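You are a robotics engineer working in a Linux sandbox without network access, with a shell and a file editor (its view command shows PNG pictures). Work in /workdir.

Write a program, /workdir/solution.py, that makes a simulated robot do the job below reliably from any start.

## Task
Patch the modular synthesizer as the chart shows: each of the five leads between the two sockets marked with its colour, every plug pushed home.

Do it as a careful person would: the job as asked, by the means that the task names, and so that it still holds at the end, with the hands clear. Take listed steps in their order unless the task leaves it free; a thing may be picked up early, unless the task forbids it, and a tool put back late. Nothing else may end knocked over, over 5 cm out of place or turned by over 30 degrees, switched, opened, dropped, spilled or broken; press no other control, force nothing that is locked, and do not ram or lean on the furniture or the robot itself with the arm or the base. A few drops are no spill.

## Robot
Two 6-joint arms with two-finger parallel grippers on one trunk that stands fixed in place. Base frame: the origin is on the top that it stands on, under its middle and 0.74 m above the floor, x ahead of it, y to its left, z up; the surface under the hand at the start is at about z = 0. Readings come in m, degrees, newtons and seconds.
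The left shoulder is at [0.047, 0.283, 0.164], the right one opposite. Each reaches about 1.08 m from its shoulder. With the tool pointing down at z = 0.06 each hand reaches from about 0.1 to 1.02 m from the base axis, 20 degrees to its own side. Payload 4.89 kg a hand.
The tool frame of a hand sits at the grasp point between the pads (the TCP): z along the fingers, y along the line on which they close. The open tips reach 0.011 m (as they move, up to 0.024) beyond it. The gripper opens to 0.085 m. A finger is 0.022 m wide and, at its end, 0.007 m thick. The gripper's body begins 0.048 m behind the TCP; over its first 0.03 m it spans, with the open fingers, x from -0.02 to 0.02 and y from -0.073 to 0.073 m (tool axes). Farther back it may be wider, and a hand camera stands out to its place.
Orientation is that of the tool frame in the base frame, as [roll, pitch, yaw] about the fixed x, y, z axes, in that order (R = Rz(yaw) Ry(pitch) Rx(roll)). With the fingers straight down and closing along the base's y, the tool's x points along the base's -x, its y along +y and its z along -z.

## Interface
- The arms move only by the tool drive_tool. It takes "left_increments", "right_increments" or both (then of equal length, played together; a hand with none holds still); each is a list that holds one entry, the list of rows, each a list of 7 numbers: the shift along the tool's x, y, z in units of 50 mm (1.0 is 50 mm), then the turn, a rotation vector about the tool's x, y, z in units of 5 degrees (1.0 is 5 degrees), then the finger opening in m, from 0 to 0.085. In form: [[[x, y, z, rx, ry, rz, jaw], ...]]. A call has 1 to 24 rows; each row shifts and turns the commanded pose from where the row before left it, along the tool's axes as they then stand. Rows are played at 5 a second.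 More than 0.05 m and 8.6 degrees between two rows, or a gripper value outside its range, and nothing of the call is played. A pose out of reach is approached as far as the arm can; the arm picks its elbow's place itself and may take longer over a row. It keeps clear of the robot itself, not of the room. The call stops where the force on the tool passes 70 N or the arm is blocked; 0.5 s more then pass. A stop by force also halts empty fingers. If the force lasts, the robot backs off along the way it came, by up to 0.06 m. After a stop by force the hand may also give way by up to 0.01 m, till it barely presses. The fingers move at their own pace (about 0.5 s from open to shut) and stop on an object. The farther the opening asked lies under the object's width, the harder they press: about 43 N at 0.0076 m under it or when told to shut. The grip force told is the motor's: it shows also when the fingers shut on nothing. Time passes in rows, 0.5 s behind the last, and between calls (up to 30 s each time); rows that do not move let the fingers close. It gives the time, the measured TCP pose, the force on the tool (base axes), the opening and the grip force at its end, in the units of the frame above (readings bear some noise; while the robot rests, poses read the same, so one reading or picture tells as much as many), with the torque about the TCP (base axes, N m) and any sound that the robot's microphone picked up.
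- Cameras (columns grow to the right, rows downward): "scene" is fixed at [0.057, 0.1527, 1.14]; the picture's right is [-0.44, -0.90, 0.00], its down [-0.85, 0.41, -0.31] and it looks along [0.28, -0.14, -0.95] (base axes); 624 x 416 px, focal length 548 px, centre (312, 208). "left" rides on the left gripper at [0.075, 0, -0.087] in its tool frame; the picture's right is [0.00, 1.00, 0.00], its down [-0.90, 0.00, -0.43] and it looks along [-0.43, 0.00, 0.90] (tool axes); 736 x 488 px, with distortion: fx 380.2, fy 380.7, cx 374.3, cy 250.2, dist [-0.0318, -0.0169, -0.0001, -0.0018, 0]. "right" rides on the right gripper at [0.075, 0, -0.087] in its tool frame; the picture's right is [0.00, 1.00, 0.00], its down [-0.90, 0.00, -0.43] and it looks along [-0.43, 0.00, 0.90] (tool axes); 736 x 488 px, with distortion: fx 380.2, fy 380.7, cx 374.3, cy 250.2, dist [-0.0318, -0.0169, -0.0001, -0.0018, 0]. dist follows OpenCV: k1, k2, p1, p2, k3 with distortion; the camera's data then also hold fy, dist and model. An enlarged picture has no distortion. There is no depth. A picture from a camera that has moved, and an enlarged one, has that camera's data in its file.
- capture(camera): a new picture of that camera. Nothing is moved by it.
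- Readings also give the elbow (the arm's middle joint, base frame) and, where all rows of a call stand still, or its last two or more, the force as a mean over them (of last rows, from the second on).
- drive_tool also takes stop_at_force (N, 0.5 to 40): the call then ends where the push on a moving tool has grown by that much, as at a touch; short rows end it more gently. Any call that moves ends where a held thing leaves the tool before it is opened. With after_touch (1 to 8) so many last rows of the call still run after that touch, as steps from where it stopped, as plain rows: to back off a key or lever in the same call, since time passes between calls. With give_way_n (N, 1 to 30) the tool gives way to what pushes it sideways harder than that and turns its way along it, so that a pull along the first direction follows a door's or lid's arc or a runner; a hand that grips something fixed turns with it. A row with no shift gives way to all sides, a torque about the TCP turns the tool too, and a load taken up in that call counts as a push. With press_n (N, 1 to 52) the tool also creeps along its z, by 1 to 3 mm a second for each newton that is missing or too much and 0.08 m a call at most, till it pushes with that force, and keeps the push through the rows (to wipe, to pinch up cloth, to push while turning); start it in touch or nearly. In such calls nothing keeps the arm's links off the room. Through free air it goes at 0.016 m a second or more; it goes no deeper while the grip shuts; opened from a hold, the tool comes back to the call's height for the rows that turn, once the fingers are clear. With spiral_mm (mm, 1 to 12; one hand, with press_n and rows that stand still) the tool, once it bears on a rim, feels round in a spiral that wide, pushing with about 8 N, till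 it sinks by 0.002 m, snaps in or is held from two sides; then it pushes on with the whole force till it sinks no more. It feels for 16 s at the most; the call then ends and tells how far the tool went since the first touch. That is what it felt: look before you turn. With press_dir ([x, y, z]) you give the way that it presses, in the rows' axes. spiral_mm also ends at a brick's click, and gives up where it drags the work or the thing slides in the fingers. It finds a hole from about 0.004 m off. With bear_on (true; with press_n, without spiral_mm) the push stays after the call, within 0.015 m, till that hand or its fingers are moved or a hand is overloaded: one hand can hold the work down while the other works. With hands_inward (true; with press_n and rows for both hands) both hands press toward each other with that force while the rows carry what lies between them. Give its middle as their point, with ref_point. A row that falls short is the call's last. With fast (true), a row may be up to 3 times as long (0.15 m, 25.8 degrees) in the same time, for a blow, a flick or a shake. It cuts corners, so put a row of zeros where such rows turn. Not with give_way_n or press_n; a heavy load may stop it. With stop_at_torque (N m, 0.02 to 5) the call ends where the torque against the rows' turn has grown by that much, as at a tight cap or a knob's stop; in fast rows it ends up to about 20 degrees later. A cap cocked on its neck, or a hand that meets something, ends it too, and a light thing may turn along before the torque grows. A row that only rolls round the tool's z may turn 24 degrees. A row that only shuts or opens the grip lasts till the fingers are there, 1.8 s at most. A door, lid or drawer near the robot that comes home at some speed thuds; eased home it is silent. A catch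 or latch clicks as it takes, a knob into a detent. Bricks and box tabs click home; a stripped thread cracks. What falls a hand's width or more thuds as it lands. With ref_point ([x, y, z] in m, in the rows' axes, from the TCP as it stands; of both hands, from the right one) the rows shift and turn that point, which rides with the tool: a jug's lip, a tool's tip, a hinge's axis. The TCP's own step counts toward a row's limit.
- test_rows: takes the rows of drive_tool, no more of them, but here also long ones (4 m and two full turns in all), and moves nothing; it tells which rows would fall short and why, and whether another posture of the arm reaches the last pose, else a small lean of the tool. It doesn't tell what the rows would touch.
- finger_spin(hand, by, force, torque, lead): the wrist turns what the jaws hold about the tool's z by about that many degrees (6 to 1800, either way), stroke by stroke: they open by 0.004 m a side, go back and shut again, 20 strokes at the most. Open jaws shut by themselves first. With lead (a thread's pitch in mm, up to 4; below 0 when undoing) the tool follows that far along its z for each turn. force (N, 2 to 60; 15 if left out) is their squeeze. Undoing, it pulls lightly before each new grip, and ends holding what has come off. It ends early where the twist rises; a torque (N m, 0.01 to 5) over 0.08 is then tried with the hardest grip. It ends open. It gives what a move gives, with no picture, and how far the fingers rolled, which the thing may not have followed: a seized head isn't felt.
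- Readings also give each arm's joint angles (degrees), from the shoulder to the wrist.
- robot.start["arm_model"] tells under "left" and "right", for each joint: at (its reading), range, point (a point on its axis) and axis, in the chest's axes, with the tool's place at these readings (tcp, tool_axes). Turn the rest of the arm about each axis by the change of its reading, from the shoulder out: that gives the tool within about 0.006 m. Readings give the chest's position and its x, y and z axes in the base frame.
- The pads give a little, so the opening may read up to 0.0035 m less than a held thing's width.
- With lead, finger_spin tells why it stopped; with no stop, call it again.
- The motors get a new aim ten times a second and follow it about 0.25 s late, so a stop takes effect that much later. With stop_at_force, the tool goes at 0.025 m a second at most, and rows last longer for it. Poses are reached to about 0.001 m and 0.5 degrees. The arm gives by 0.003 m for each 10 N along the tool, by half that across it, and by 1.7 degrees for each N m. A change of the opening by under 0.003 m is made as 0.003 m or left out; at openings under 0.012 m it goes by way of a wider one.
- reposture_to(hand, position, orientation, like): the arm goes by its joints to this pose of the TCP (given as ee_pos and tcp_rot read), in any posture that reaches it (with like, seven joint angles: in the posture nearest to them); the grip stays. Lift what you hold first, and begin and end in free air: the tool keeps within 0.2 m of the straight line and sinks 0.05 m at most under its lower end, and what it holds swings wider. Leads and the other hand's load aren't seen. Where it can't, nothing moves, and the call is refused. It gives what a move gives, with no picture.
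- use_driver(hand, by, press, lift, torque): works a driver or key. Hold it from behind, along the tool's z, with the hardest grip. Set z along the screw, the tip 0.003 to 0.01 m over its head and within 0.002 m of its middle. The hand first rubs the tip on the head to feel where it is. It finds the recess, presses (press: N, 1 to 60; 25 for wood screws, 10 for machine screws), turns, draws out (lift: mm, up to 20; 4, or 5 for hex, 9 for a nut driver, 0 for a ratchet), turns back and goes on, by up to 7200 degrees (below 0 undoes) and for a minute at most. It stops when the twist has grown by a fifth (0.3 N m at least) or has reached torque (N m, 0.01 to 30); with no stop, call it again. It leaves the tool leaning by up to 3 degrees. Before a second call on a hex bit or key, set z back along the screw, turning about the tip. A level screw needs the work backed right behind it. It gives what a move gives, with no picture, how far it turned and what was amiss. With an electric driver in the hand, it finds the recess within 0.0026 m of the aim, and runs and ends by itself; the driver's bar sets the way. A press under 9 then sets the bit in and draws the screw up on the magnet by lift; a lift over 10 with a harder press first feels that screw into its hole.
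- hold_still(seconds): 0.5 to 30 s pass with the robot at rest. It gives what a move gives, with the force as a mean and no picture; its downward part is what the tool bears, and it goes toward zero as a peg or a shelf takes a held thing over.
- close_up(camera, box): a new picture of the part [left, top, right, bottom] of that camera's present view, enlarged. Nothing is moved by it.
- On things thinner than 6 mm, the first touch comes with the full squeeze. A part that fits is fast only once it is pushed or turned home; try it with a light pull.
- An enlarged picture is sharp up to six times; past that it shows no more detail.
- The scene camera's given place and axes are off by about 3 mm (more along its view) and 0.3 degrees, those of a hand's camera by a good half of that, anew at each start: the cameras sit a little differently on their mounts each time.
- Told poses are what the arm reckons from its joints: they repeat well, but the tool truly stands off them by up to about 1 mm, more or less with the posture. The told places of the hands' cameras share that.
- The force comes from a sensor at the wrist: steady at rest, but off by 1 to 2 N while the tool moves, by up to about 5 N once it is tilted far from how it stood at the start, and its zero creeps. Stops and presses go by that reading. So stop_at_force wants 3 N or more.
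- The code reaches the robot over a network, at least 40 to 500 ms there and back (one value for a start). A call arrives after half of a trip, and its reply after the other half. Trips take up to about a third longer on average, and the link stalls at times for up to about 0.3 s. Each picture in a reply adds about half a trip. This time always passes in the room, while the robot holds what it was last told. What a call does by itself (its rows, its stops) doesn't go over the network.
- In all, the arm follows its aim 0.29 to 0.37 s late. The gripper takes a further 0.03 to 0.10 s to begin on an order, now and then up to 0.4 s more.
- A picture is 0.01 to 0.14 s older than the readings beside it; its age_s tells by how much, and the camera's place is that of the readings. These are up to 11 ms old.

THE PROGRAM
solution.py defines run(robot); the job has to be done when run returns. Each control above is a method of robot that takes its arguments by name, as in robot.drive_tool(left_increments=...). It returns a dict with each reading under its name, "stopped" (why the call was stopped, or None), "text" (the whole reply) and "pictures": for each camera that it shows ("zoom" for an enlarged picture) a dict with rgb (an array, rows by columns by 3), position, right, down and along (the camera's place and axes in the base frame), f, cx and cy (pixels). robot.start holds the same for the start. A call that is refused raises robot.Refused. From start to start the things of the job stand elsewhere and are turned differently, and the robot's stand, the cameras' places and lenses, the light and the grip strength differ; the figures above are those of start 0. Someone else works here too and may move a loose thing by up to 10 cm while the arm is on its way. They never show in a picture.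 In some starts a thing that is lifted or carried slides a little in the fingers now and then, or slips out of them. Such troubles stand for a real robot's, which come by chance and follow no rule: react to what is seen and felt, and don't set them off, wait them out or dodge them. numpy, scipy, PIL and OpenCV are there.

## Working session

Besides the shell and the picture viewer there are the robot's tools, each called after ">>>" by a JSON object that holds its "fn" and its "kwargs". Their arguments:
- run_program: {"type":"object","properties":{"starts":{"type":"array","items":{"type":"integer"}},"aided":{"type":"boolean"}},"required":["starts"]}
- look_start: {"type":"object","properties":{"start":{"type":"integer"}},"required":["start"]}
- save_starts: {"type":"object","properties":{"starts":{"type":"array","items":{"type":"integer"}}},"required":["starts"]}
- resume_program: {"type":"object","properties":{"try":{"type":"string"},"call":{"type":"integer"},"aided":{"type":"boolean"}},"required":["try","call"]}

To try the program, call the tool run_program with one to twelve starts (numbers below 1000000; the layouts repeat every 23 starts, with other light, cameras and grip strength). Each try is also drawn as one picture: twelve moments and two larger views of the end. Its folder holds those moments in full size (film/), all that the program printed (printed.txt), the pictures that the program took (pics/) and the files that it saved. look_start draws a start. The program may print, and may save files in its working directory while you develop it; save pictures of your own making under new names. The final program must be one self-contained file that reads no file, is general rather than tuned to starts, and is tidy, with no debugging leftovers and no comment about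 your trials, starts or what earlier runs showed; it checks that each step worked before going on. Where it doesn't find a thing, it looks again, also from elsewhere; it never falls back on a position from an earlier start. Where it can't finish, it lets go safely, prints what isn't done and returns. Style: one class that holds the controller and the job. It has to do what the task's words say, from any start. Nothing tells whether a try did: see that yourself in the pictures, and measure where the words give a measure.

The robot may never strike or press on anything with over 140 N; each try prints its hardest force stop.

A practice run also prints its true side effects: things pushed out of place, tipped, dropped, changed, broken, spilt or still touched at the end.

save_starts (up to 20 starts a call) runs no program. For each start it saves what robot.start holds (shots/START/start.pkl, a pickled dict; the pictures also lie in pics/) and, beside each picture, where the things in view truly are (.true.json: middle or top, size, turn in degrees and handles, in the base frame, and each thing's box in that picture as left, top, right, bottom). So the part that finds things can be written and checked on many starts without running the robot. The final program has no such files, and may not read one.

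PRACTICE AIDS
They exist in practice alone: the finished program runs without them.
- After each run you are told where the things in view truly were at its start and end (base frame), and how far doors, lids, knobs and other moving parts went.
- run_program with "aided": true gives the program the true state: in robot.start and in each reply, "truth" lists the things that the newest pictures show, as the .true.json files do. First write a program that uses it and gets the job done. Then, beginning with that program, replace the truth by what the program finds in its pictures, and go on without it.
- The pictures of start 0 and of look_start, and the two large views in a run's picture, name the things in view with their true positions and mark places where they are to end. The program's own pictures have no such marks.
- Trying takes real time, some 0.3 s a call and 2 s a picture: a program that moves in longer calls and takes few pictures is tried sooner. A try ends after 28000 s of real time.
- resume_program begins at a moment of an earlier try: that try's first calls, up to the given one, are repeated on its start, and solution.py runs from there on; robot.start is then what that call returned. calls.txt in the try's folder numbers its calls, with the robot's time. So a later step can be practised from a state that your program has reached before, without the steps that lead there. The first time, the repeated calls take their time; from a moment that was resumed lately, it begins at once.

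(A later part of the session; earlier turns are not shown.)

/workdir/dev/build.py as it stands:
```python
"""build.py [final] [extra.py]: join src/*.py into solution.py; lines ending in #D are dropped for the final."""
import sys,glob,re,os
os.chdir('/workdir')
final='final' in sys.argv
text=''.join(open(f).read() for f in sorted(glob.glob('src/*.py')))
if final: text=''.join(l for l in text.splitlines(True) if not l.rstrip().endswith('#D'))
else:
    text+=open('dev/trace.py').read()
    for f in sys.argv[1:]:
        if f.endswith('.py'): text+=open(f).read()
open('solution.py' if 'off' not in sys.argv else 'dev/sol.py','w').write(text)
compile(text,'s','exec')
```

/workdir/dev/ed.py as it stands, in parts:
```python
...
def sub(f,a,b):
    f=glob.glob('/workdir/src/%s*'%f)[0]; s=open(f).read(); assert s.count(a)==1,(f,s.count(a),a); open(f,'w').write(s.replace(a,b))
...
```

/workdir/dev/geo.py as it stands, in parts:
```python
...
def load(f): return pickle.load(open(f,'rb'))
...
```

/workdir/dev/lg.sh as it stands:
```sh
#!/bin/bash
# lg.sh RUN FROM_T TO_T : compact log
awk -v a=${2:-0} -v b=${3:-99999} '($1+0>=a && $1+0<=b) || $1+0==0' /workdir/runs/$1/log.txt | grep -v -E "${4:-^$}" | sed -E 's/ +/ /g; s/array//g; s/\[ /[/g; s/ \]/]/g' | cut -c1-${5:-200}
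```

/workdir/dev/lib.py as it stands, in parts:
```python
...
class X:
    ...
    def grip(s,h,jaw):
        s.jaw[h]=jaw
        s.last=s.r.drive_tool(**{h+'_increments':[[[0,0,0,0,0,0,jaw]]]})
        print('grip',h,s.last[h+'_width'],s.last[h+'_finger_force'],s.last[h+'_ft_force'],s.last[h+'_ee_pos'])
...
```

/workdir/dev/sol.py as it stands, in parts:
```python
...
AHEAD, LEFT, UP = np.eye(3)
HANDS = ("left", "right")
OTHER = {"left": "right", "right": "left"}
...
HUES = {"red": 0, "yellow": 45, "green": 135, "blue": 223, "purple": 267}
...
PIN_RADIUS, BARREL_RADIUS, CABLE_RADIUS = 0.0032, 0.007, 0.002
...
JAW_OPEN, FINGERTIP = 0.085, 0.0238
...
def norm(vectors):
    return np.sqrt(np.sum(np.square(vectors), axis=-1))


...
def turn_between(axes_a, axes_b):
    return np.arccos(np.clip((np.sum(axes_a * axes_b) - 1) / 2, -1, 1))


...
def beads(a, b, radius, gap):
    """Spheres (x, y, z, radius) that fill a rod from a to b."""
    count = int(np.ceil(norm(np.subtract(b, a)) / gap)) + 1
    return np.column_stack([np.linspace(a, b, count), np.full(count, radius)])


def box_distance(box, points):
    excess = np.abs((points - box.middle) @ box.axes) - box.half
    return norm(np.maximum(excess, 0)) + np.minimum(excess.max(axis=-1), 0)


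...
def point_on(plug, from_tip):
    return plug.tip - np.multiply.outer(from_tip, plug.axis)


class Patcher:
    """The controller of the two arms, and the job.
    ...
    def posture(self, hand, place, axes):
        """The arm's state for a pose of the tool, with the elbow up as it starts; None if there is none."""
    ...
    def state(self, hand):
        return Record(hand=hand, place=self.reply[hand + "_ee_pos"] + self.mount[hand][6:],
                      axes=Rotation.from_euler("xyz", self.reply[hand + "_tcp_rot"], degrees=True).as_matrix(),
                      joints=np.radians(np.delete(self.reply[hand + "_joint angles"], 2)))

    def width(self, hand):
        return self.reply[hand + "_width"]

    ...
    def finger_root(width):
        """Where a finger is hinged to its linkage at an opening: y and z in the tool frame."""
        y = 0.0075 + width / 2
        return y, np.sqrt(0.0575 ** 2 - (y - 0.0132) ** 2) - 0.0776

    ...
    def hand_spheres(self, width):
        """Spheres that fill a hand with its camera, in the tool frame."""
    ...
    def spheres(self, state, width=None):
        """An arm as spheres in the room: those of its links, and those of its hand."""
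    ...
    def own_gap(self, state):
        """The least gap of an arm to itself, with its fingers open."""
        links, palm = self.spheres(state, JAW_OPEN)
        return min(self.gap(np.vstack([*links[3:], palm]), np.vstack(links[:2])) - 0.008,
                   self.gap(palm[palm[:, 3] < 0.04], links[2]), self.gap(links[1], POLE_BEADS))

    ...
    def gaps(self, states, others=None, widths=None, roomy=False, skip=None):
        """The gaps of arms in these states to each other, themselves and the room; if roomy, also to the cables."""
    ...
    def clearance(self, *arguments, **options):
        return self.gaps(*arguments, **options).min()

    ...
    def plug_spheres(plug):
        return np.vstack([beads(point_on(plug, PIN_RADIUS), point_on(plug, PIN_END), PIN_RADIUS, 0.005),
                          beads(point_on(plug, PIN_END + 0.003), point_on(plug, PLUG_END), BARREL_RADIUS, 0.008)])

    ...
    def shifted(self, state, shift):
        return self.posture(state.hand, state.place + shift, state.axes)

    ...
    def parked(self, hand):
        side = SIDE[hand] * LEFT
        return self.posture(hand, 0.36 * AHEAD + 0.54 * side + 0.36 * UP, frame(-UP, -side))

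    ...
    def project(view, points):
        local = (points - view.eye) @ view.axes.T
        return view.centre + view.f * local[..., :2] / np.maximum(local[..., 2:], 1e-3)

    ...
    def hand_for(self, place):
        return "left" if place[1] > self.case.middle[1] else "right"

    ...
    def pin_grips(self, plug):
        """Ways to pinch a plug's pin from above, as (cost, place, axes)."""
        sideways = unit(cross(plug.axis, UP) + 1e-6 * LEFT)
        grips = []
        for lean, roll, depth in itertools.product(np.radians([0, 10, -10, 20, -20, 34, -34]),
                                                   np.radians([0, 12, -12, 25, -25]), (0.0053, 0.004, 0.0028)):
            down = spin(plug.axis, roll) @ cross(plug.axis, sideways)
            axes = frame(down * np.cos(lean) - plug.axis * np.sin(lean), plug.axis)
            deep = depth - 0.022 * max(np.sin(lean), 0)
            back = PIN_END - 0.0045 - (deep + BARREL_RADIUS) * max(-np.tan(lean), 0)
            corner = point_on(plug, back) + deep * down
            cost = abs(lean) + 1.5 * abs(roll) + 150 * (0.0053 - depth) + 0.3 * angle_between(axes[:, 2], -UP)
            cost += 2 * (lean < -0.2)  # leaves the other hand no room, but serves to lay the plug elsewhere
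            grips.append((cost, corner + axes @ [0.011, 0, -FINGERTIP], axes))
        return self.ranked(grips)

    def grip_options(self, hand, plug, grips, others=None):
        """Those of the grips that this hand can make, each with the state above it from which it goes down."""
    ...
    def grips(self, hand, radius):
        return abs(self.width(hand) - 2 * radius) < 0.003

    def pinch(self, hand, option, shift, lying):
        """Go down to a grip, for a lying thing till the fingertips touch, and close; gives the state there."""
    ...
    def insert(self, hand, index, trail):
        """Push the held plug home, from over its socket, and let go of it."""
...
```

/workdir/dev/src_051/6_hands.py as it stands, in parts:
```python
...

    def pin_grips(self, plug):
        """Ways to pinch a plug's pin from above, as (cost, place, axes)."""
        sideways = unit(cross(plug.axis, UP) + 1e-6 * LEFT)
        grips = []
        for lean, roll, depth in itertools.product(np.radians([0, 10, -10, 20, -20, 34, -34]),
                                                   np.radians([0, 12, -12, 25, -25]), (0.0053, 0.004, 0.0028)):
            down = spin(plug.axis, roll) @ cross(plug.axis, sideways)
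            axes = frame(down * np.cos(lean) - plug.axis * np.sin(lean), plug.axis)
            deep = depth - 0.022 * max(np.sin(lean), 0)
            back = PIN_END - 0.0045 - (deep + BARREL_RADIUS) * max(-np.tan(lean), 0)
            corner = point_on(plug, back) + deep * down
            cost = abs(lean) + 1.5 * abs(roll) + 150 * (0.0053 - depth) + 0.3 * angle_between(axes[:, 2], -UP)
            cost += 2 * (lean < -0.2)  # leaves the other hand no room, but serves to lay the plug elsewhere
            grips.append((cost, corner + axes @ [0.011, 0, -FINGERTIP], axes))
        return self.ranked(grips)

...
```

```bash
cd /workdir; cat dev/resume.py; cat dev/e6.py | head -80; ls shots | head -3; python3 - <<'E'
import json,glob
f=sorted(glob.glob('/workdir/shots/*/pics/*scene*.true.json'))[0]
d=json.load(open(f))
for t in (d if isinstance(d,list) else d.get('things',d)):
    print(str(t)[:260])
E
```

```text
"""resume.py RUN VIEWNUM 'python code using p' : solution.py that restores the state at that picture; prints the call number"""
import sys,glob,base64,pickle,subprocess,re,zlib
sys.path.insert(0,'/workdir/dev')
run,n,code=sys.argv[1],int(sys.argv[2]),sys.argv[3]
v,keep=pickle.load(open(glob.glob(f'/workdir/runs/{run}/v{n:03d}_*.pkl')[0],'rb'))
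s=int(re.search(r'start(\d+)',run).group(1))
start=keep.pop('start',None) or {k:v for k,v in pickle.load(open(f'/workdir/shots/{s}/start.pkl','rb')).items() if k!='pictures'}
blob=base64.b64encode(zlib.compress(pickle.dumps((start,keep)))).decode()
body='\n'.join('        '+l for l in code.splitlines())
open('/tmp/res.py','w').write(f'''
def run(robot):
    import traceback,base64,zlib
    start,keep=_pickle.loads(zlib.decompress(base64.b64decode("{blob}")))
    p=Patcher(Record(start=start)); p.robot=robot; vars(p).update(keep); _N[0]={n}; _START.update(start)
    try:
{body}
    except Exception as e: print(repr(e)[:200]); p.log(traceback.format_exc())
    print(p.filled)
''')
subprocess.run(['python3','/workdir/dev/build.py','/tmp/res.py'])
caps=[l for l in open(f'/workdir/runs/{run}/calls.txt') if 'capture' in l]
first=int(re.search(r'v(\d+)_',sorted(glob.glob(f'/workdir/runs/{run}/v*.pkl'))[0]).group(1))
print(caps[n-1][:80] if len(caps)>=n else ('rel',caps[n-first][:80]))
def run(robot):
    import traceback
    p=Patcher(robot); t=_time.time()
    try: p.run()
    except Exception as e: print(repr(e)[:200]); p.log(traceback.format_exc())
    print(len(p.filled))
0
1
10
{'name': 'red patch lead', 'centre': [0.225, 0.267, 0.003], 'corners': [[0.237, 0.171, 0.007], [0.257, 0.332, 0.002], [0.211, 0.344, 0.002], [0.19, 0.177, 0.007]], 'top_z': 0.007, 'box': [184, 310, 271, 363]}
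{'name': 'red patch plug', 'centre': [0.186, 0.143, 0.007], 'size': [0.014, 0.014, 0.072], 'yaw': 26.0, 'tilt': 90, 'foot_top_z': [0.0, 0.014], 'box': [270, 321, 304, 335]}
{'name': 'red patch plug', 'centre': [0.233, 0.137, 0.007], 'size': [0.014, 0.014, 0.072], 'yaw': 161.0, 'tilt': 90, 'foot_top_z': [0.0, 0.014], 'box': [263, 299, 297, 313]}
{'name': 'yellow patch lead', 'centre': [0.315, 0.361, 0.003], 'corners': [[0.321, 0.265, 0.007], [0.352, 0.423, 0.002], [0.303, 0.434, 0.002], [0.274, 0.274, 0.007]], 'top_z': 0.007, 'box': [125, 293, 210, 340]}
{'name': 'yellow patch plug', 'centre': [0.268, 0.241, 0.007], 'size': [0.014, 0.014, 0.072], 'yaw': 8.0, 'tilt': 90, 'foot_top_z': [0.0, 0.014], 'box': [210, 307, 245, 319]}
{'name': 'yellow patch plug', 'centre': [0.314, 0.232, 0.007], 'size': [0.014, 0.014, 0.072], 'yaw': 162.0, 'tilt': 90, 'foot_top_z': [0.0, 0.014], 'box': [206, 284, 240, 296]}
{'name': 'blue patch lead', 'centre': [0.194, -0.329, 0.003], 'corners': [[0.2, -0.407, 0.002], [0.238, -0.391, 0.002], [0.18, -0.233, 0.007], [0.136, -0.251, 0.007]], 'top_z': 0.007, 'box': [449, 199, 513, 267]}
{'name': 'blue patch plug', 'centre': [0.123, -0.22, 0.007], 'size': [0.014, 0.014, 0.072], 'yaw': 12.0, 'tilt': 90, 'foot_top_z': [0.0, 0.014], 'box': [445, 266, 468, 292]}
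{'name': 'blue patch plug', 'centre': [0.168, -0.201, 0.007], 'size': [0.014, 0.014, 0.072], 'yaw': -140.0, 'tilt': 90, 'foot_top_z': [0.0, 0.014], 'box': [427, 251, 450, 277]}
{'name': 'green patch lead', 'centre': [0.563, 0.398, 0.003], 'corners': [[0.545, 0.304, 0.007], [0.615, 0.451, 0.002], [0.573, 0.473, 0.002], [0.502, 0.324, 0.007]], 'top_z': 0.007, 'box': [71, 205, 151, 237]}
{'name': 'green patch plug', 'centre': [0.487, 0.293, 0.007], 'size': [0.014, 0.014, 0.072], 'yaw': 104.0, 'tilt': 90, 'foot_top_z': [0.0, 0.014], 'box': [149, 227, 183, 233]}
{'name': 'green patch plug', 'centre': [0.531, 0.273, 0.007], 'size': [0.014, 0.014, 0.072], 'yaw': 121.0, 'tilt': 90, 'foot_top_z': [0.0, 0.014], 'box': [151, 206, 184, 212]}
{'name': 'purple patch lead', 'centre': [0.431, -0.383, 0.003], 'corners': [[0.414, -0.455, 0.002], [0.454, -0.46, 0.002], [0.45, -0.288, 0.007], [0.402, -0.291, 0.007]], 'top_z': 0.007, 'box': [411, 108, 482, 156]}
{'name': 'purple patch plug', 'centre': [0.401, -0.257, 0.007], 'size': [0.014, 0.014, 0.072], 'yaw': -20.0, 'tilt': 90, 'foot_top_z': [0.0, 0.014], 'box': [399, 154, 423, 168]}
{'name': 'purple patch plug', 'centre': [0.449, -0.254, 0.007], 'size': [0.014, 0.014, 0.072], 'yaw': -14.0, 'tilt': 90, 'foot_top_z': [0.0, 0.014], 'box': [388, 137, 412, 150]}
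{'name': 'patch chart', 'centre': [0.625, -0.022, 0.133], 'size': [0.42, 0.193, 0.265], 'yaw': -90.0, 'tilt': 0, 'foot_top_z': [0.0, 0.265], 'box': [148, 8, 372, 195]}
```

```bash
cd /workdir; python3 dev/build.py off >/dev/null; cat dev/py; cat > /tmp/c14.py <<'E'
import sys,pickle,glob,itertools
sys.path.insert(0,'/workdir/dev')
from sol import *
np.set_printoptions(precision=4,suppress=True)
ims=[]
for n,zs in ((49,(0.0335,0.028)),(93,(0.036,0.028)),(105,(0.036,0.028))):
    v,keep=pickle.load(open(glob.glob(f'/workdir/runs/051_start14/v{n:03d}_*.pkl')[0],'rb'))
    start=keep.pop('start')
    p=Patcher(Record(start=start)); vars(p).update(keep)
    s=p.state('left'); w=p.width('left')
    print(n,s.place,w,'case',p.case.middle,p.case.half, 'bumps',len(p.bumps))
    for z in zs:
        t=p.shifted(s,(z-s.place[2])*UP)
        links,palm=p.spheres(t,w)
        d=box_distance(p.case,palm[:,:3])-palm[:,3]
        i=np.argmin(d); print('  z',z,'case gap',d[i],'sphere',p.hand_spheres(w)[i],palm[i],'table',(palm[:,2]-palm[:,3]).min(),'own',p.own_gap(t), p.gaps({'left':t},None,{'left':w}))
    im=np.clip(v.rgb,0,255).astype(np.uint8).copy()
    cs=[p.case.middle+p.case.axes@(p.case.half*np.array(sg)) for sg in itertools.product((-1,1),repeat=3)]
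    for a,b in itertools.combinations(range(8),2):
        if bin(a^b).count('1')==1:
            pts=np.linspace(cs[a],cs[b],200); ok=(pts-v.eye)@v.axes[2]>0.02
            for q in p.project(v,pts[ok]):
                if abs(q).max()<2000: cv2.circle(im,tuple(int(x) for x in q),1,(0,255,0),-1)
    ims.append(im)
cv2.imwrite('/workdir/pics/m.png',np.hstack(ims[:2])[...,::-1])
E
dev/py /tmp/c14.py; grep -n "bumps" solution.py; dev/lg.sh 051_start14 660 715 'cand|at left .* D 0$|choices' 150
```

```text
#!/bin/bash
PYTHONPATH=/workdir/dev:$PYTHONPATH exec python3 "$@"
49 [0.2208 0.205  0.0778] 0.0139 case [ 0.3668 -0.0148  0.029 ] [0.1056 0.1991 0.029 ] bumps 7
  z 0.0335 case gap 0.004346548067535441 sphere [ 0.     -0.0376 -0.0392  0.015 ] [0.2482 0.1783 0.0721 0.015 ] table 0.008176034547729027 own 0.03900096020926654 [0.3107 0.023  0.0043]
  z 0.028 case gap 0.0007921208462980389 sphere [ 0.     -0.0376 -0.0392  0.015 ] [0.2482 0.1783 0.0666 0.015 ] table 0.0026760345477290226 own 0.03631603335613721 [0.3123 0.0203 0.0008]
155:        self.bumps = np.zeros((0, 4))
306:        return min((np.min(gaps, axis=0) - spheres[:, 3]).min(), self.gap(spheres, np.vstack([self.bumps] + standing)))
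722:        self.bumps = np.array([[*point, 0.015] for point in (*knobs, *brackets)])
 664.5 snap v053_l
 666.2 snap v054_l
 666.2 PICK left red [216.35 196.48 7.] [-0.55 -0.83 -0.]
 669.9 grip 0.454 0.030 [0. 0. 1.] [0.19 0.29 -0.94]
 671.5 snap v055_l
 671.5 still (0.88, 23, ([-0.15, -0.32, 0.11]))
 674.3 STOP stopped in row 2 (left hand): the force on the tool changed by as much as was asked; the commanded pose now lies on the row's line, as far
 675.3 down [0.21 0.15 11.15]
 676.4 jaw left 0.000 0.000 27.800 [0.6 -0.9 -0.6]
 677.5 jaw left 0.030 0.030 0.000 [0.9 -1.3 -0.9]
 679.4 SETBACK the fingers did not close on the red pin
 691.9 order [(0.09, 'red'), (0.45, 'yellow'), (0.59, 'blue')]
 695.9 snap v056_l
 697.6 snap v057_l
 697.6 PICK left red [216.18 196.45 7.] [-0.55 -0.83 0.]
 702.7 grip 0.454 0.030 [0. 0. 1.] [0.19 0.29 -0.94]
 704.5 snap v058_l
 704.5 still (0.88, 23, ([0.42, -0.23, 0.1]))
 707.3 STOP stopped in row 2 (left hand): the force on the tool changed by as much as was asked; the commanded pose now lies on the row's line, as far
 708.2 down [-0.32 -0.23 11.25]
 709.4 jaw left 0.000 0.000 29.900 [0. -0.9 -0.4]
 710.5 jaw left 0.030 0.030 0.000 [0.3 -1.2 -0.4]
 712.5 SETBACK the fingers did not close on the red pinTraceback (most recent call last):
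  File "/tmp/c14.py", line 17, in <module>
    im=np.clip(v.rgb,0,255).astype(np.uint8).copy()
               ^^^^^
AttributeError: 'types.SimpleNamespace' object has no attribute 'rgb'
```

View /workdir/pics/m.png

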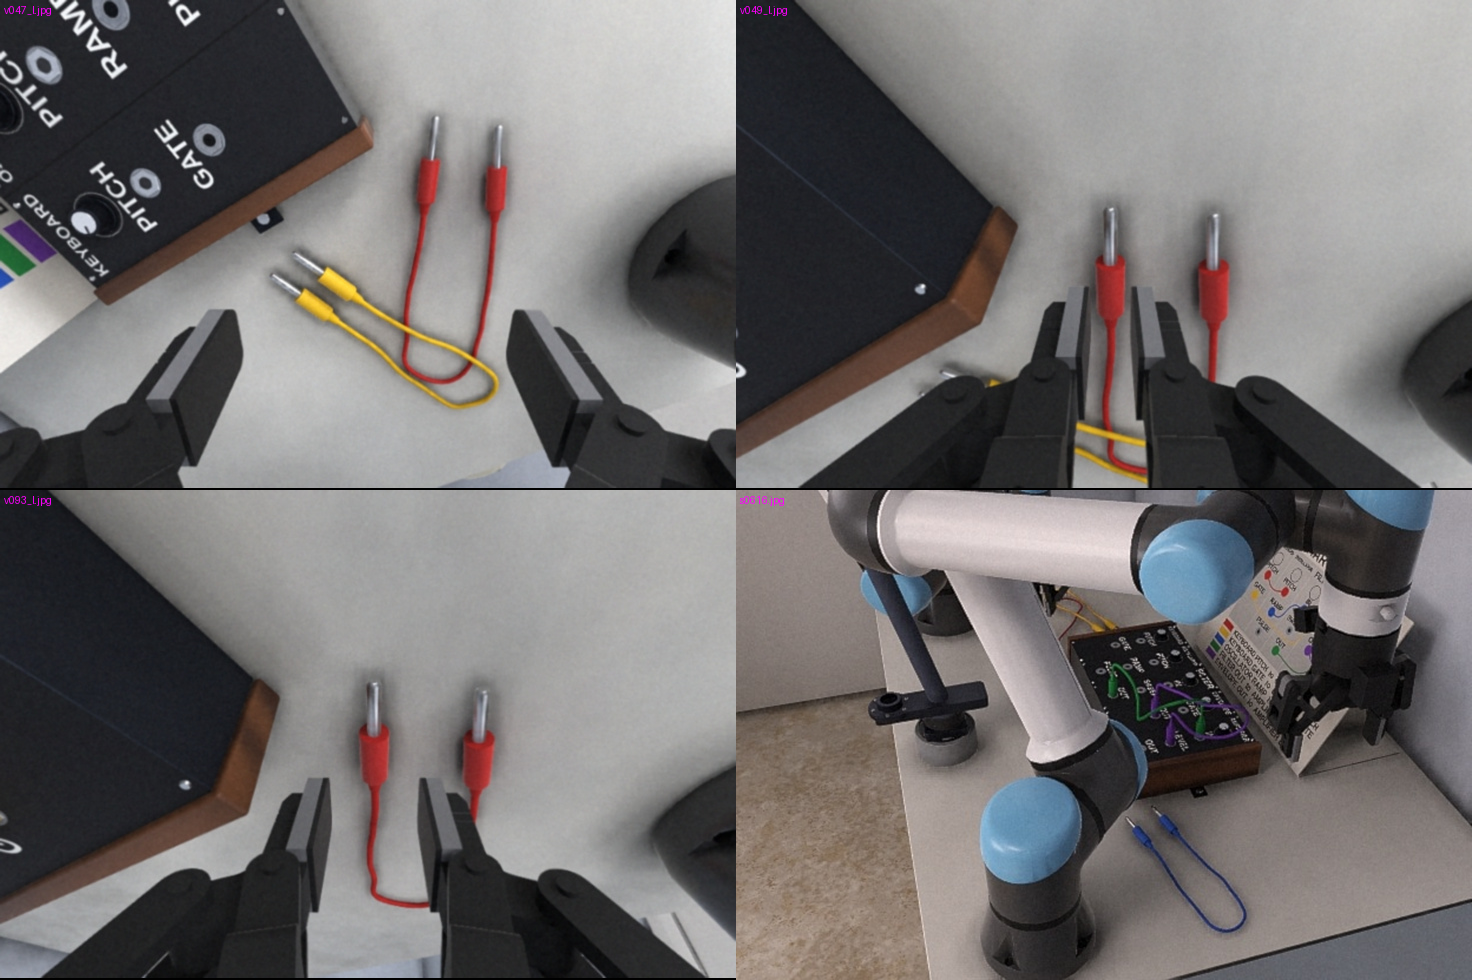

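```bash
cd /workdir; sed -i "s|im=np.clip(v.rgb,0,255).astype(np.uint8).copy()|im=cv2.imread(glob.glob(f'/workdir/runs/051_start14/v{n:03d}_*.jpg')[0])[...,::-1].copy()|" /tmp/c14.py; dev/py /tmp/c14.py; sed -n 695,724p solution.py; python3 - <<'E'
import json,glob
f=sorted(glob.glob('/workdir/shots/14/pics/*scene*.true.json'))
if f:
  d=json.load(open(f[0]))
  for t in (d if isinstance(d,list) else d.get('things',d)):
    if 'synth' in t['name'] or 'case' in t['name']: print(str(t)[:400])
E
```

```text
49 [0.2208 0.205  0.0778] 0.0139 case [ 0.3668 -0.0148  0.029 ] [0.1056 0.1991 0.029 ] bumps 7
  z 0.0335 case gap 0.004346548067535441 sphere [ 0.     -0.0376 -0.0392  0.015 ] [0.2482 0.1783 0.0721 0.015 ] table 0.008176034547729027 own 0.03900096020926654 [0.3107 0.023  0.0043]
  z 0.028 case gap 0.0007921208462980389 sphere [ 0.     -0.0376 -0.0392  0.015 ] [0.2482 0.1783 0.0666 0.015 ] table 0.0026760345477290226 own 0.03631603335613721 [0.3123 0.0203 0.0008]
93 [0.2185 0.201  0.0776] 0.0303 case [ 0.3668 -0.0148  0.029 ] [0.1056 0.1991 0.029 ] bumps 7
  z 0.036 case gap 0.003507312560827723 sphere [ 0.     -0.0355 -0.0259  0.015 ] [0.2431 0.1739 0.0603 0.015 ] table 0.010622156025408273 own 0.0576387082856878 [0.2673 0.0416 0.0035]
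  z 0.028 case gap 0.0018655076056139017 sphere [ 0.     -0.0437 -0.0411  0.015 ] [0.247  0.165  0.0667 0.015 ] table 0.002622156025408273 own 0.05424820566357349 [0.2692 0.0382 0.0019]
105 [0.2193 0.2008 0.0779] 0.0204 case [ 0.3668 -0.0148  0.029 ] [0.1056 0.1991 0.029 ] bumps 7
  z 0.036 case gap 0.00664691846395234 sphere [ 0.     -0.0305 -0.0253  0.015 ] [0.2399 0.1768 0.0598 0.015 ] table 0.010042831254355542 own 0.05788465671566035 [0.2673 0.0419 0.0066]
  z 0.028 case gap 0.0031242573153297433 sphere [ 0.     -0.0399 -0.0398  0.015 ] [0.2449 0.1674 0.0655 0.015 ] table 0.002042831254355542 own 0.05450345000988293 [0.2693 0.0385 0.002 ]
            points = np.column_stack([values[19:].reshape(-1, 2), np.full(len(tracks), values[18])])
            return {"left": values[:9], "right": values[9:18]}, points

        def misfit(values):
            mounts, points = unpack(values)
            for view in views:
                self.mount_view(view, mounts[view.hand])
            errors = [(self.project(view, point) - pixel) / 0.5
                      for track, point in zip(tracks, points) for view, pixel in track.sightings]
            return np.concatenate(errors + [values[:18] / np.tile(np.repeat([0.0015, 0.003, 0.0005], 3), 2)])

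        first = np.concatenate([np.zeros(18), [CASE_HEIGHT]] + [track.point[:2] for track in tracks])
        fit = least_squares(misfit, first, loss="soft_l1", x_scale=0.001)
        self.mount, self.sockets = unpack(fit.x)
        steps = np.array([b - a for a, b in itertools.combinations(self.sockets, 2)])
        angles = np.arctan2(steps[:, 1], steps[:, 0])
        trial = np.radians(np.arange(-30, 30, 0.1))
        yaw = trial[np.argmax(np.exp(20 * (np.cos(4 * (angles - trial[:, None])) - 1)) @ norm(steps))]
        axes = spin(UP, yaw)
        local = self.sockets @ axes
        low = local.min(axis=0) * [1, 1, 0] - [CASE_FRONT, CASE_SIDE, 0]
        high = local.max(axis=0) * [1, 1, 0] + [CASE_BACK, CASE_SIDE, CASE_HEIGHT]
        self.case = Record(middle=axes @ (low + high) / 2, axes=axes, half=(high - low) / 2)
        last_row = self.sockets[local[:, 0] > local[:, 0].max() - 0.01]
        knobs = last_row + axes[:, 0] * KNOB_BEHIND + 0.004 * UP
        brackets = [level(self.case.middle) + sign * axes[:, 1] * (self.case.half[1] + 0.007) - 0.006 * UP
                    for sign in (1, -1)]
        self.bumps = np.array([[*point, 0.015] for point in (*knobs, *brackets)])
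        return True
```

View /workdir/pics/m.png

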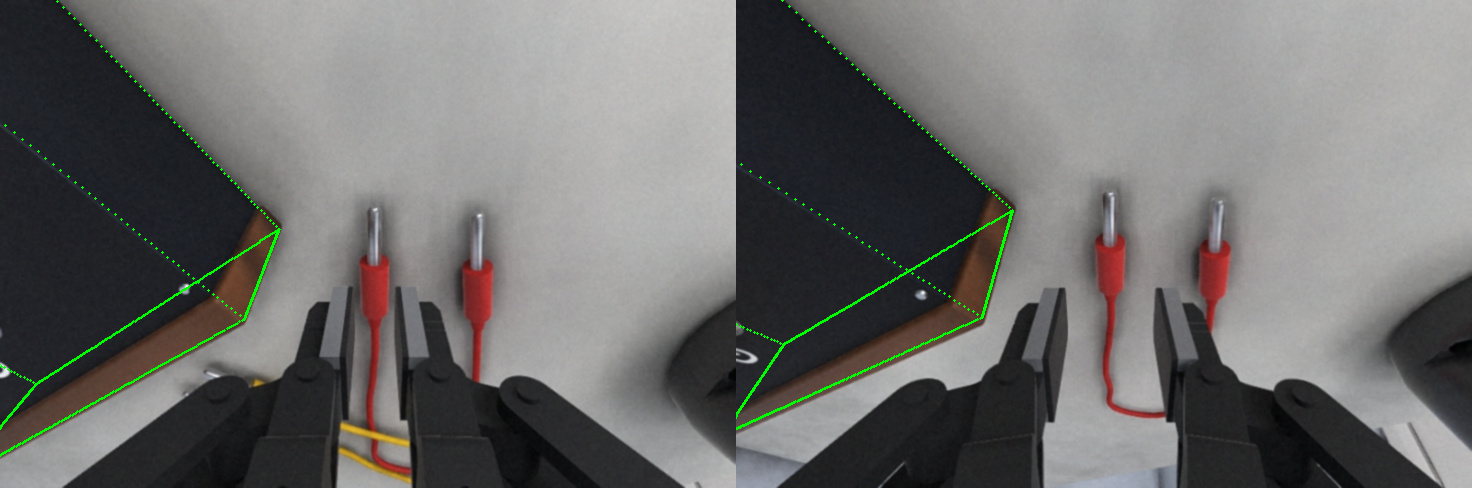

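```bash
cd /workdir; cat dev/ed.py; grep -n "self.bumps = np.array" -B4 -A2 src/*.py; grep -n "def pick" -A32 src/6_hands.py; grep -n "self.loose = " src/1_init.py
```

```text
import re,glob
def sub(f,a,b):
    f=glob.glob('/workdir/src/%s*'%f)[0]; s=open(f).read(); assert s.count(a)==1,(f,s.count(a),a); open(f,'w').write(s.replace(a,b))
def method(name,text):
    """replace (or with empty text delete) a method wherever it is"""
    for f in sorted(glob.glob('/workdir/src/*.py')):
        s=open(f).read()
        m=re.search(r'(    @staticmethod\n)?    def %s\(.*?\n\n(?=    def |    @|    # ---|\Z)'%name,s,re.S)
        if m:
            open(f,'w').write(s[:m.start()]+(text.strip('\n')+'\n\n' if text else '')+s[m.end():]); return
    raise KeyError(name)
src/4_pictures.py-173-        last_row = self.sockets[local[:, 0] > local[:, 0].max() - 0.01]
src/4_pictures.py-174-        knobs = last_row + axes[:, 0] * KNOB_BEHIND + 0.004 * UP
src/4_pictures.py-175-        brackets = [level(self.case.middle) + sign * axes[:, 1] * (self.case.half[1] + 0.007) - 0.006 * UP
src/4_pictures.py-176-                    for sign in (1, -1)]
src/4_pictures.py:177:        self.bumps = np.array([[*point, 0.015] for point in (*knobs, *brackets)])
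src/4_pictures.py-178-        return True
src/4_pictures.py-179-
70:    def pick(self, hand, colour, plug):
71-        """Pinch a plug by its pin and lift it."""
72-        self.log("PICK", hand, colour, plug.tip * 1000, plug.axis)  #D
73-        option = self.travel(self.grip_options(hand, plug, self.pin_grips(plug)))
74-        self.log("grip", option.cost, option.width, option.approach, option.grip.axes[:, 2])  #D
75-        self.jaw[hand] = option.width
76-        self.glide(self.shifted(option.grip, 0.05 * option.approach))
77-        view = self.snap(hand)
78-        still = self.fit_plug([view], colour, plug, (0.005, 0.005, 0.0005, 0.1, 0.02))
79-        self.log("still", still and (still.match, still.support, (still.tip - plug.tip) * 1000))  #D
80-        crept = still and point_on(still, PIN_END) - point_on(plug, PIN_END)
81-        if not still or still.match < 0.5 or norm(crept) > 0.006:
82-            self.glide(option.goals[hand])
83-            raise RuntimeError(f"the {colour} plug is no longer where it was seen")
84-        crept *= max(0, 1 - 0.0015 / (norm(crept) + 1e-9))
85-        state = self.pinch(hand, option, crept, plug.lying)
86-        if not self.grips(hand, PIN_RADIUS):
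87-            self.set_jaw(hand, option.width)
88-            self.glide(option.goals[hand])
89-            raise RuntimeError(f"the fingers did not close on the {colour} pin")
90-        flat = np.array([1, 0, 1])
91-        self.held[hand] = Record(colour=colour, by_pin=True, tip=(plug.tip + crept - state.place) @ state.axes * flat,
92-                                 axis=unit(plug.axis @ state.axes * flat))
93-        self.curls[colour] = self.curl(colour, plug)
94-        self.loose[colour] = [other for other in self.loose[colour] if norm(other.tip - plug.tip) > 0.005]
95-        self.glide(option.goals[hand])
96-
97-    def pulls(self, hand, colour, plug, stretches):
98-        """Options for drawing a plug to a freer place by one of these stretches of its cable, the best first."""
99-        pulls = []
100-        for stretch, bearing, length in itertools.product(stretches, np.radians(np.arange(0, 360, 20)), (0.08, 0.14)):
101-            pull, lead = length * heading(bearing), level(stretch.tip - plug.tip)
102-            if pull @ lead > 0:
21:        self.loose = {colour: [] for colour in HUES}
```

```bash
cd /workdir; cat > /tmp/e.py <<'E'
from ed import *
sub('4',"""        self.bumps = np.array([[*point, 0.015] for point in (*knobs, *brackets)])
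""","""        corners = self.case.middle + self.case.half * [(1, 1, 1), (1, -1, 1), (-1, 1, 1), (-1, -1, 1)] @ axes.T
        self.bumps = np.array([[*point, 0.015] for point in (*knobs, *brackets)]
                              + [[*point, 0.004] for point in corners])
""")
sub('1',"""        self.loose = {colour: [] for colour in HUES}
""","""        self.loose, self.tried_grips = {colour: [] for colour in HUES}, []
""")
sub('6',"""            corner = point_on(plug, back) + deep * down
""","""            place = point_on(plug, back) + deep * down + axes @ [0.011, 0, -FINGERTIP]
""")
sub('6',"""            grips.append((cost, corner + axes @ [0.011, 0, -FINGERTIP], axes))
""","""            cost += sum(0.4 for old in self.tried_grips
                        if norm(place - old.place) < 0.01 and turn_between(axes, old.axes) < 0.1)
            grips.append((cost, place, axes))
""")
sub('6',"""        state = self.pinch(hand, option, crept, plug.lying)
        if not self.grips(hand, PIN_RADIUS):""","""        self.tried_grips.append(option.grip)
        state = self.pinch(hand, option, crept, plug.lying)
        if not self.grips(hand, PIN_RADIUS):""")
E
dev/py /tmp/e.py; python3 dev/build.py off; cat > /tmp/c14b.py <<'E'
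import sys,pickle,glob,itertools
from sol import *
np.set_printoptions(precision=4,suppress=True)
v,keep=pickle.load(open(glob.glob(f'/workdir/runs/051_start14/v049_*.pkl')[0],'rb'))
start=keep.pop('start')
p=Patcher(Record(start=start)); vars(p).update(keep)
axes=p.case.axes
corners = p.case.middle + p.case.half * [(1, 1, 1), (1, -1, 1), (-1, 1, 1), (-1, -1, 1)] @ axes.T
print(corners)
p.bumps=np.vstack([p.bumps,[[*c,0.004] for c in corners]])
for plug in p.loose['red']:
  for hand in HANDS:
    p.tried_grips=[]
    for k in range(4):
        o=next(p.grip_options(hand,plug,p.pin_grips(plug),{OTHER[hand]:p.parked(OTHER[hand])}),None)
        if not o: print(plug.tip,hand,None); break
        palm=p.spheres(o.grip,o.width)[1]
        print(plug.tip,hand,round(o.cost,2),o.width,o.grip.axes[:,2],(box_distance(p.case,palm[:,:3])-palm[:,3]).min().round(4))
        p.tried_grips.append(o.grip)
E
dev/py /tmp/c14b.py
```

```text
[[ 0.4728  0.1842  0.058 ]
 [ 0.4721 -0.2141  0.058 ]
 [ 0.2615  0.1845  0.058 ]
 [ 0.2608 -0.2137  0.058 ]]
[0.1808 0.2251 0.007 ] left 0.45 0.03 [ 0.1453  0.3096 -0.9397] 0.0312
[0.1808 0.2251 0.007 ] left 0.75 0.014 [-0.1882  0.0883 -0.9781] 0.0167
[0.1808 0.2251 0.007 ] left 0.77 0.03 [ 0.2375  0.5062 -0.829 ] 0.0344
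[0.1808 0.2251 0.007 ] left 0.85 0.03 [ 0.1453  0.3096 -0.9397] 0.0312
[0.1808 0.2251 0.007 ] right 1.47 0.02 [ 0.0815  0.5794 -0.8109] 0.0181
[0.1808 0.2251 0.007 ] right 1.87 0.02 [ 0.0815  0.5794 -0.8109] 0.0181
[0.1808 0.2251 0.007 ] right 2.27 0.02 [ 0.0815  0.5794 -0.8109] 0.0181
[0.1808 0.2251 0.007 ] right 2.67 0.02 [ 0.0815  0.5794 -0.8109] 0.0181
[0.216  0.1974 0.007 ] left 0.45 0.03 [ 0.1912  0.2836 -0.9397] 0.0016
[0.216  0.1974 0.007 ] left 0.77 0.03 [ 0.3126  0.4636 -0.829 ] 0.0067
[0.216  0.1974 0.007 ] left 0.85 0.03 [ 0.1912  0.2836 -0.9397] 0.0016
[0.216  0.1974 0.007 ] left 1.17 0.03 [ 0.3126  0.4636 -0.829 ] 0.0067
[0.216  0.1974 0.007 ] right 0.45 0.03 [ 0.1912  0.2836 -0.9397] 0.0016
[0.216  0.1974 0.007 ] right 0.77 0.03 [ 0.3126  0.4636 -0.829 ] 0.0067
[0.216  0.1974 0.007 ] right 0.85 0.03 [ 0.1912  0.2836 -0.9397] 0.0016
[0.216  0.1974 0.007 ] right 1.17 0.03 [ 0.3126  0.4636 -0.829 ] 0.0067
```

```bash
cd /workdir; cat > /tmp/c14c.py <<'E'
import sys,pickle,glob,itertools
from sol import *
np.set_printoptions(precision=4,suppress=True)
for n,z in ((49,0.0331),(93,0.0392),(105,0.032)):
    v,keep=pickle.load(open(glob.glob(f'/workdir/runs/051_start14/v{n:03d}_*.pkl')[0],'rb'))
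    start=keep.pop('start')
    p=Patcher(Record(start=start)); vars(p).update(keep)
    s=p.state('left'); w=p.width('left')
    t=p.shifted(s,(z-s.place[2])*UP)
    y,zz=p.finger_root(w)
    crank = 0.8 * (1 - w / JAW_OPEN) - 0.13
    knuckle = np.array([0, 0.0306 + 0.0318 * np.cos(crank), 0.0318 * np.sin(crank) - 0.0836])
    print(n,'root',y,zz,'knuckle',knuckle)
    c=np.array([0.2615,0.1845,0.058])
    for d in (0,0.006,0.012,0.02,0.03):
        print('   edge pt',d,(c-d*LEFT-t.place)@t.axes)
    for gap in (0.018,0.008,0.002):
        b=beads((0, y + 0.013, zz - 0.005), knuckle, 0.015, gap)*[1,-1,1,1]
        pts=b[:,:3]@t.axes.T+t.place
        print('  gap',gap,(box_distance(p.case,pts)-0.015).min().round(4), (norm(pts-c)-0.015).min().round(4))
E
dev/py /tmp/c14c.py
```

```text
49 root 0.01445 -0.020113588562165406 knuckle [ 0.      0.0579 -0.0673]
   edge pt 0 [-0.01   -0.0452 -0.0235]
   edge pt 0.006 [-0.0052 -0.0485 -0.0244]
   edge pt 0.012 [-0.0003 -0.0519 -0.0252]
   edge pt 0.02 [ 0.0063 -0.0564 -0.0263]
   edge pt 0.03 [ 0.0144 -0.062  -0.0278]
  gap 0.018 0.0041 0.0051
  gap 0.008 0.0032 0.0034
  gap 0.002 0.0031 0.0033
93 root 0.02265 -0.02088185916305084 knuckle [ 0.      0.0601 -0.0717]
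   edge pt 0 [-0.0159 -0.0449 -0.0141]
   edge pt 0.006 [-0.0113 -0.0483 -0.0158]
   edge pt 0.012 [-0.0066 -0.0516 -0.0175]
   edge pt 0.02 [-0.0003 -0.056  -0.0198]
   edge pt 0.03 [ 0.0075 -0.0616 -0.0227]
  gap 0.018 0.0041 0.0069
  gap 0.008 0.0041 0.0069
  gap 0.002 0.0041 0.0069
105 root 0.0177 -0.020276357408133945 knuckle [ 0.      0.0588 -0.069 ]
   edge pt 0 [-0.018  -0.0442 -0.0209]
   edge pt 0.006 [-0.0133 -0.0476 -0.0226]
   edge pt 0.012 [-0.0086 -0.0509 -0.0244]
   edge pt 0.02 [-0.0024 -0.0553 -0.0266]
   edge pt 0.03 [ 0.0055 -0.0608 -0.0295]
  gap 0.018 0.005 0.0079
  gap 0.008 0.0046 0.0079
  gap 0.002 0.0044 0.0077
```

```bash
cd /workdir; cat > /tmp/e.py <<'E'
from ed import *
sub('4',"""        corners = self.case.middle + self.case.half * [(1, 1, 1), (1, -1, 1), (-1, 1, 1), (-1, -1, 1)] @ axes.T
        self.bumps = np.array([[*point, 0.015] for point in (*knobs, *brackets)]
                              + [[*point, 0.004] for point in corners])
""","""        self.bumps = np.array([[*point, 0.015] for point in (*knobs, *brackets)])
""")
E
dev/py /tmp/e.py; python3 dev/build.py off; grep -n "def grip_options" -A20 src/6_hands.py; cat > /tmp/c14d.py <<'E'
import sys,pickle,glob,itertools
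from sol import *
np.set_printoptions(precision=3,suppress=True)
def opts(p,hand,plug,grips,others,spare):
    neighbours = [p.plug_spheres(other) for plugs in p.loose.values() for other in plugs if norm(other.tip - plug.tip) > 0.005]
    neighbours = np.vstack([np.zeros((0, 4))] + neighbours)
    for cost, place, axes in grips:
        state = p.posture(hand, place, axes)
        if not state or p.clearance({hand: state}, others, {hand: 0.006}) < 0.0008: continue
        for width, approach in itertools.product((0.03, 0.02, 0.014), (UP, -axes[:, 2])):
            way = [p.shifted(state, rise * approach) for rise in (0, 0.025, 0.05, 0.075, 0.1)]
            palm=p.spheres(state, width)[1]
            big=palm[palm[:,3]>0.012]
            g=(box_distance(p.case,big[:,:3])-big[:,3]).min()
            if (all(way) and abs(way[-1].joints[5] - state.joints[5]) < 1 and g>spare
                    and p.gap(palm, neighbours) > 0.002
                    and all(p.clearance({hand: step}, others, {hand: width}) > 0.0008 for step in way)):
                return round(float(cost),2),width,round(float(g)*1000,1)
for run in sorted(glob.glob('/workdir/runs/051_*')+glob.glob('/workdir/runs/044_*')):
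    for f in sorted(glob.glob(run+'/v*.pkl')):
        v,keep=pickle.load(open(f,'rb'))
        if keep.get('chart') and sum(map(len,keep['loose'].values()))>=9: break
    else: print(run,'none'); continue
    start=keep.pop('start')
    p=Patcher(Record(start=start)); vars(p).update(keep)
    for colour,plugs in p.loose.items():
        rows=[]
        for plug in plugs:
            hand=p.hand_for(plug.tip); g=p.pin_grips(plug); o={OTHER[hand]:p.parked(OTHER[hand])}
            rows.append((opts(p,hand,plug,g,o,0),opts(p,hand,plug,g,o,0.0055)))
        if any(a!=b for a,b in rows): print(run[-12:],colour,rows)
E
time dev/py /tmp/c14d.py
```

```text
21:    def grip_options(self, hand, plug, grips, others=None):
22-        """Those of the grips that this hand can make, each with the state above it from which it goes down."""
23-        neighbours = [self.plug_spheres(other) for plugs in self.loose.values() for other in plugs
24-                      if norm(other.tip - plug.tip) > 0.005]
25-        neighbours = np.vstack([np.zeros((0, 4))] + neighbours)
26-        for cost, place, axes in grips:
27-            state = self.posture(hand, place, axes)
28-            if not state or self.clearance({hand: state}, others, {hand: 0.006}) < 0.0008:
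29-                continue
30-            for width, approach in itertools.product((0.03, 0.02, 0.014), (UP, -axes[:, 2])):
31-                way = [self.shifted(state, rise * approach) for rise in (0, 0.025, 0.05, 0.075, 0.1)]
32-                if (all(way) and abs(way[-1].joints[5] - state.joints[5]) < 1
33-                        and self.gap(self.spheres(state, width)[1], neighbours) > 0.002
34-                        and all(self.clearance({hand: step}, others, {hand: width}) > 0.0008 for step in way)):
35-                    yield Record(goals={hand: way[-1]}, grip=state, width=width, approach=approach, cost=cost)
36-                    break
37-
38-    def rest(self, views, colour, plug):
39-        """The measured plug, laid flat on the table or the panel if that is where it lies."""
40-        middle = point_on(plug, BARREL_MIDDLE)
41-        on_case = box_distance(self.case, level(middle) + 0.03 * UP) < 0
044_start115 yellow [((0.0, 0.03, 13.5), (0.0, 0.03, 13.5)), ((0.0, 0.03, 4.6), (0.2, 0.02, 5.6))]
044_start116 blue [((0.23, 0.03, 26.0), (0.23, 0.03, 26.0)), ((0.95, 0.02, 1.2), (1.16, 0.014, 5.8))]
044_start117 red [((0.23, 0.03, 15.5), (0.23, 0.03, 15.5)), ((3.16, 0.02, 2.1), (3.47, 0.02, 10.6))]
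044_start122 red [((0.0, 0.03, 45.9), (0.0, 0.03, 45.9)), ((0.0, 0.03, 3.8), (0.0, 0.02, 6.7))]
044_start123 red [((0.0, 0.014, 3.4), (0.95, 0.02, 12.3)), ((0.23, 0.03, 11.2), (0.23, 0.03, 11.2))]
/051_start14 red [((0.45, 0.03, 31.0), (0.45, 0.03, 31.0)), ((0.45, 0.03, 1.3), (0.77, 0.03, 6.4))]
/051_start15 yellow [((0.0, 0.03, 9.6), (0.0, 0.03, 9.6)), ((0.0, 0.03, 5.3), (0.0, 0.02, 6.1))]
/051_start16 red [((0.45, 0.03, 30.4), (0.45, 0.03, 30.4)), ((0.77, 0.02, 1.3), (1.47, 0.02, 11.7))]
/051_start17 blue [((0.23, 0.014, 1.4), (2.45, 0.02, 6.4))]
real	0m4.664s
user	0m4.634s
sys	0m0.079s
```

```bash
cd /workdir; cat > /tmp/e.py <<'E'
from ed import *
sub('6','''    def pin_grips(self, plug):
''','''    def tightness(self, place, axes, width):
        """By how much a grip brings the fingers' linkage, whose edges jut out of its spheres, too near the case."""
        links = self.hand_spheres(width)
        links = links[links[:, 3] > 0.012]
        return max(0.0055 - (box_distance(self.case, links[:, :3] @ axes.T + place) - links[:, 3]).min(), 0)

    def pin_grips(self, plug):
''')
sub('6',"""            cost += sum(0.4 for old in self.tried_grips
""","""            cost += 200 * self.tightness(place, axes, 0.014)
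            cost += sum(0.4 for old in self.tried_grips
""")
sub('6',"""            for width, approach in itertools.product((0.03, 0.02, 0.014), (UP, -axes[:, 2])):
""","""            widths = [width for width in (0.03, 0.02) if not self.tightness(place, axes, width)] + [0.014]
            for width, approach in itertools.product(widths, (UP, -axes[:, 2])):
""")
E
dev/py /tmp/e.py; python3 dev/build.py off; sed -i '/^axes=p.case.axes/,/^p.bumps=/d' /tmp/c14b.py; dev/py /tmp/c14b.py; sed -n 1,48p src/6_hands.py; ls runs/051_start14/v04[4-7]*; dev/py dev/resume.py 051_start14 47 'p.tried_grips=[]; p.setbacks=0; p.fetch("red"); print(p.held["left"] is not None, p.width("left")); p.hand_over("left"); print(p.width("right"))'
```

```text
[0.1808 0.2251 0.007 ] left 0.45 0.03 [ 0.1453  0.3096 -0.9397] 0.0312
[0.1808 0.2251 0.007 ] left 0.75 0.014 [-0.1882  0.0883 -0.9781] 0.0167
[0.1808 0.2251 0.007 ] left 0.77 0.03 [ 0.2375  0.5062 -0.829 ] 0.0344
[0.1808 0.2251 0.007 ] left 0.85 0.03 [ 0.1453  0.3096 -0.9397] 0.0312
[0.1808 0.2251 0.007 ] right 1.47 0.02 [ 0.0815  0.5794 -0.8109] 0.0181
[0.1808 0.2251 0.007 ] right 1.87 0.02 [ 0.0815  0.5794 -0.8109] 0.0181
[0.1808 0.2251 0.007 ] right 2.27 0.02 [ 0.0815  0.5794 -0.8109] 0.0181
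[0.1808 0.2251 0.007 ] right 2.67 0.02 [ 0.0815  0.5794 -0.8109] 0.0181
[0.216  0.1974 0.007 ] left 0.55 0.014 [ 0.1912  0.2836 -0.9397] 0.005
[0.216  0.1974 0.007 ] left 0.77 0.03 [ 0.3126  0.4636 -0.829 ] 0.0067
[0.216  0.1974 0.007 ] left 0.95 0.014 [ 0.1912  0.2836 -0.9397] 0.005
[0.216  0.1974 0.007 ] left 1.17 0.03 [ 0.3126  0.4636 -0.829 ] 0.0067
[0.216  0.1974 0.007 ] right 0.55 0.014 [ 0.1912  0.2836 -0.9397] 0.005
[0.216  0.1974 0.007 ] right 0.77 0.03 [ 0.3126  0.4636 -0.829 ] 0.0067
[0.216  0.1974 0.007 ] right 0.95 0.014 [ 0.1912  0.2836 -0.9397] 0.005
[0.216  0.1974 0.007 ] right 1.17 0.03 [ 0.3126  0.4636 -0.829 ] 0.0067
    # ------------------------------------------------------------------ picking a plug up

    def tightness(self, place, axes, width):
        """By how much a grip brings the fingers' linkage, whose edges jut out of its spheres, too near the case."""
        links = self.hand_spheres(width)
        links = links[links[:, 3] > 0.012]
        return max(0.0055 - (box_distance(self.case, links[:, :3] @ axes.T + place) - links[:, 3]).min(), 0)

    def pin_grips(self, plug):
        """Ways to pinch a plug's pin from above, as (cost, place, axes)."""
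        sideways = unit(cross(plug.axis, UP) + 1e-6 * LEFT)
        grips = []
        for lean, roll, depth in itertools.product(np.radians([0, 10, -10, 20, -20, 34, -34]),
                                                   np.radians([0, 12, -12, 25, -25]), (0.0053, 0.004, 0.0028)):
            down = spin(plug.axis, roll) @ cross(plug.axis, sideways)
            axes = frame(down * np.cos(lean) - plug.axis * np.sin(lean), plug.axis)
            deep = depth - 0.022 * max(np.sin(lean), 0)
            back = PIN_END - 0.0045 - (deep + BARREL_RADIUS) * max(-np.tan(lean), 0)
            place = point_on(plug, back) + deep * down + axes @ [0.011, 0, -FINGERTIP]
            cost = abs(lean) + 1.5 * abs(roll) + 150 * (0.0053 - depth) + 0.3 * angle_between(axes[:, 2], -UP)
            cost += 2 * (lean < -0.2)  # leaves the other hand no room, but serves to lay the plug elsewhere
            cost += 200 * self.tightness(place, axes, 0.014)
            cost += sum(0.4 for old in self.tried_grips
                        if norm(place - old.place) < 0.01 and turn_between(axes, old.axes) < 0.1)
            grips.append((cost, place, axes))
        return self.ranked(grips)

    def grip_options(self, hand, plug, grips, others=None):
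        """Those of the grips that this hand can make, each with the state above it from which it goes down."""
        neighbours = [self.plug_spheres(other) for plugs in self.loose.values() for other in plugs
                      if norm(other.tip - plug.tip) > 0.005]
        neighbours = np.vstack([np.zeros((0, 4))] + neighbours)
        for cost, place, axes in grips:
            state = self.posture(hand, place, axes)
            if not state or self.clearance({hand: state}, others, {hand: 0.006}) < 0.0008:
                continue
            widths = [width for width in (0.03, 0.02) if not self.tightness(place, axes, width)] + [0.014]
            for width, approach in itertools.product(widths, (UP, -axes[:, 2])):
                way = [self.shifted(state, rise * approach) for rise in (0, 0.025, 0.05, 0.075, 0.1)]
                if (all(way) and abs(way[-1].joints[5] - state.joints[5]) < 1
                        and self.gap(self.spheres(state, width)[1], neighbours) > 0.002
                        and all(self.clearance({hand: step}, others, {hand: width}) > 0.0008 for step in way)):
                    yield Record(goals={hand: way[-1]}, grip=state, width=width, approach=approach, cost=cost)
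                    break

    def rest(self, views, colour, plug):
        """The measured plug, laid flat on the table or the panel if that is where it lies."""
        middle = point_on(plug, BARREL_MIDDLE)
runs/051_start14/v044_l.jpg
runs/051_start14/v044_l.pkl
runs/051_start14/v045_l.jpg
runs/051_start14/v045_l.pkl
runs/051_start14/v046_l.jpg
runs/051_start14/v046_l.pkl
runs/051_start14/v047_l.jpg
runs/051_start14/v047_l.pkl
285 601.4 s capture
```

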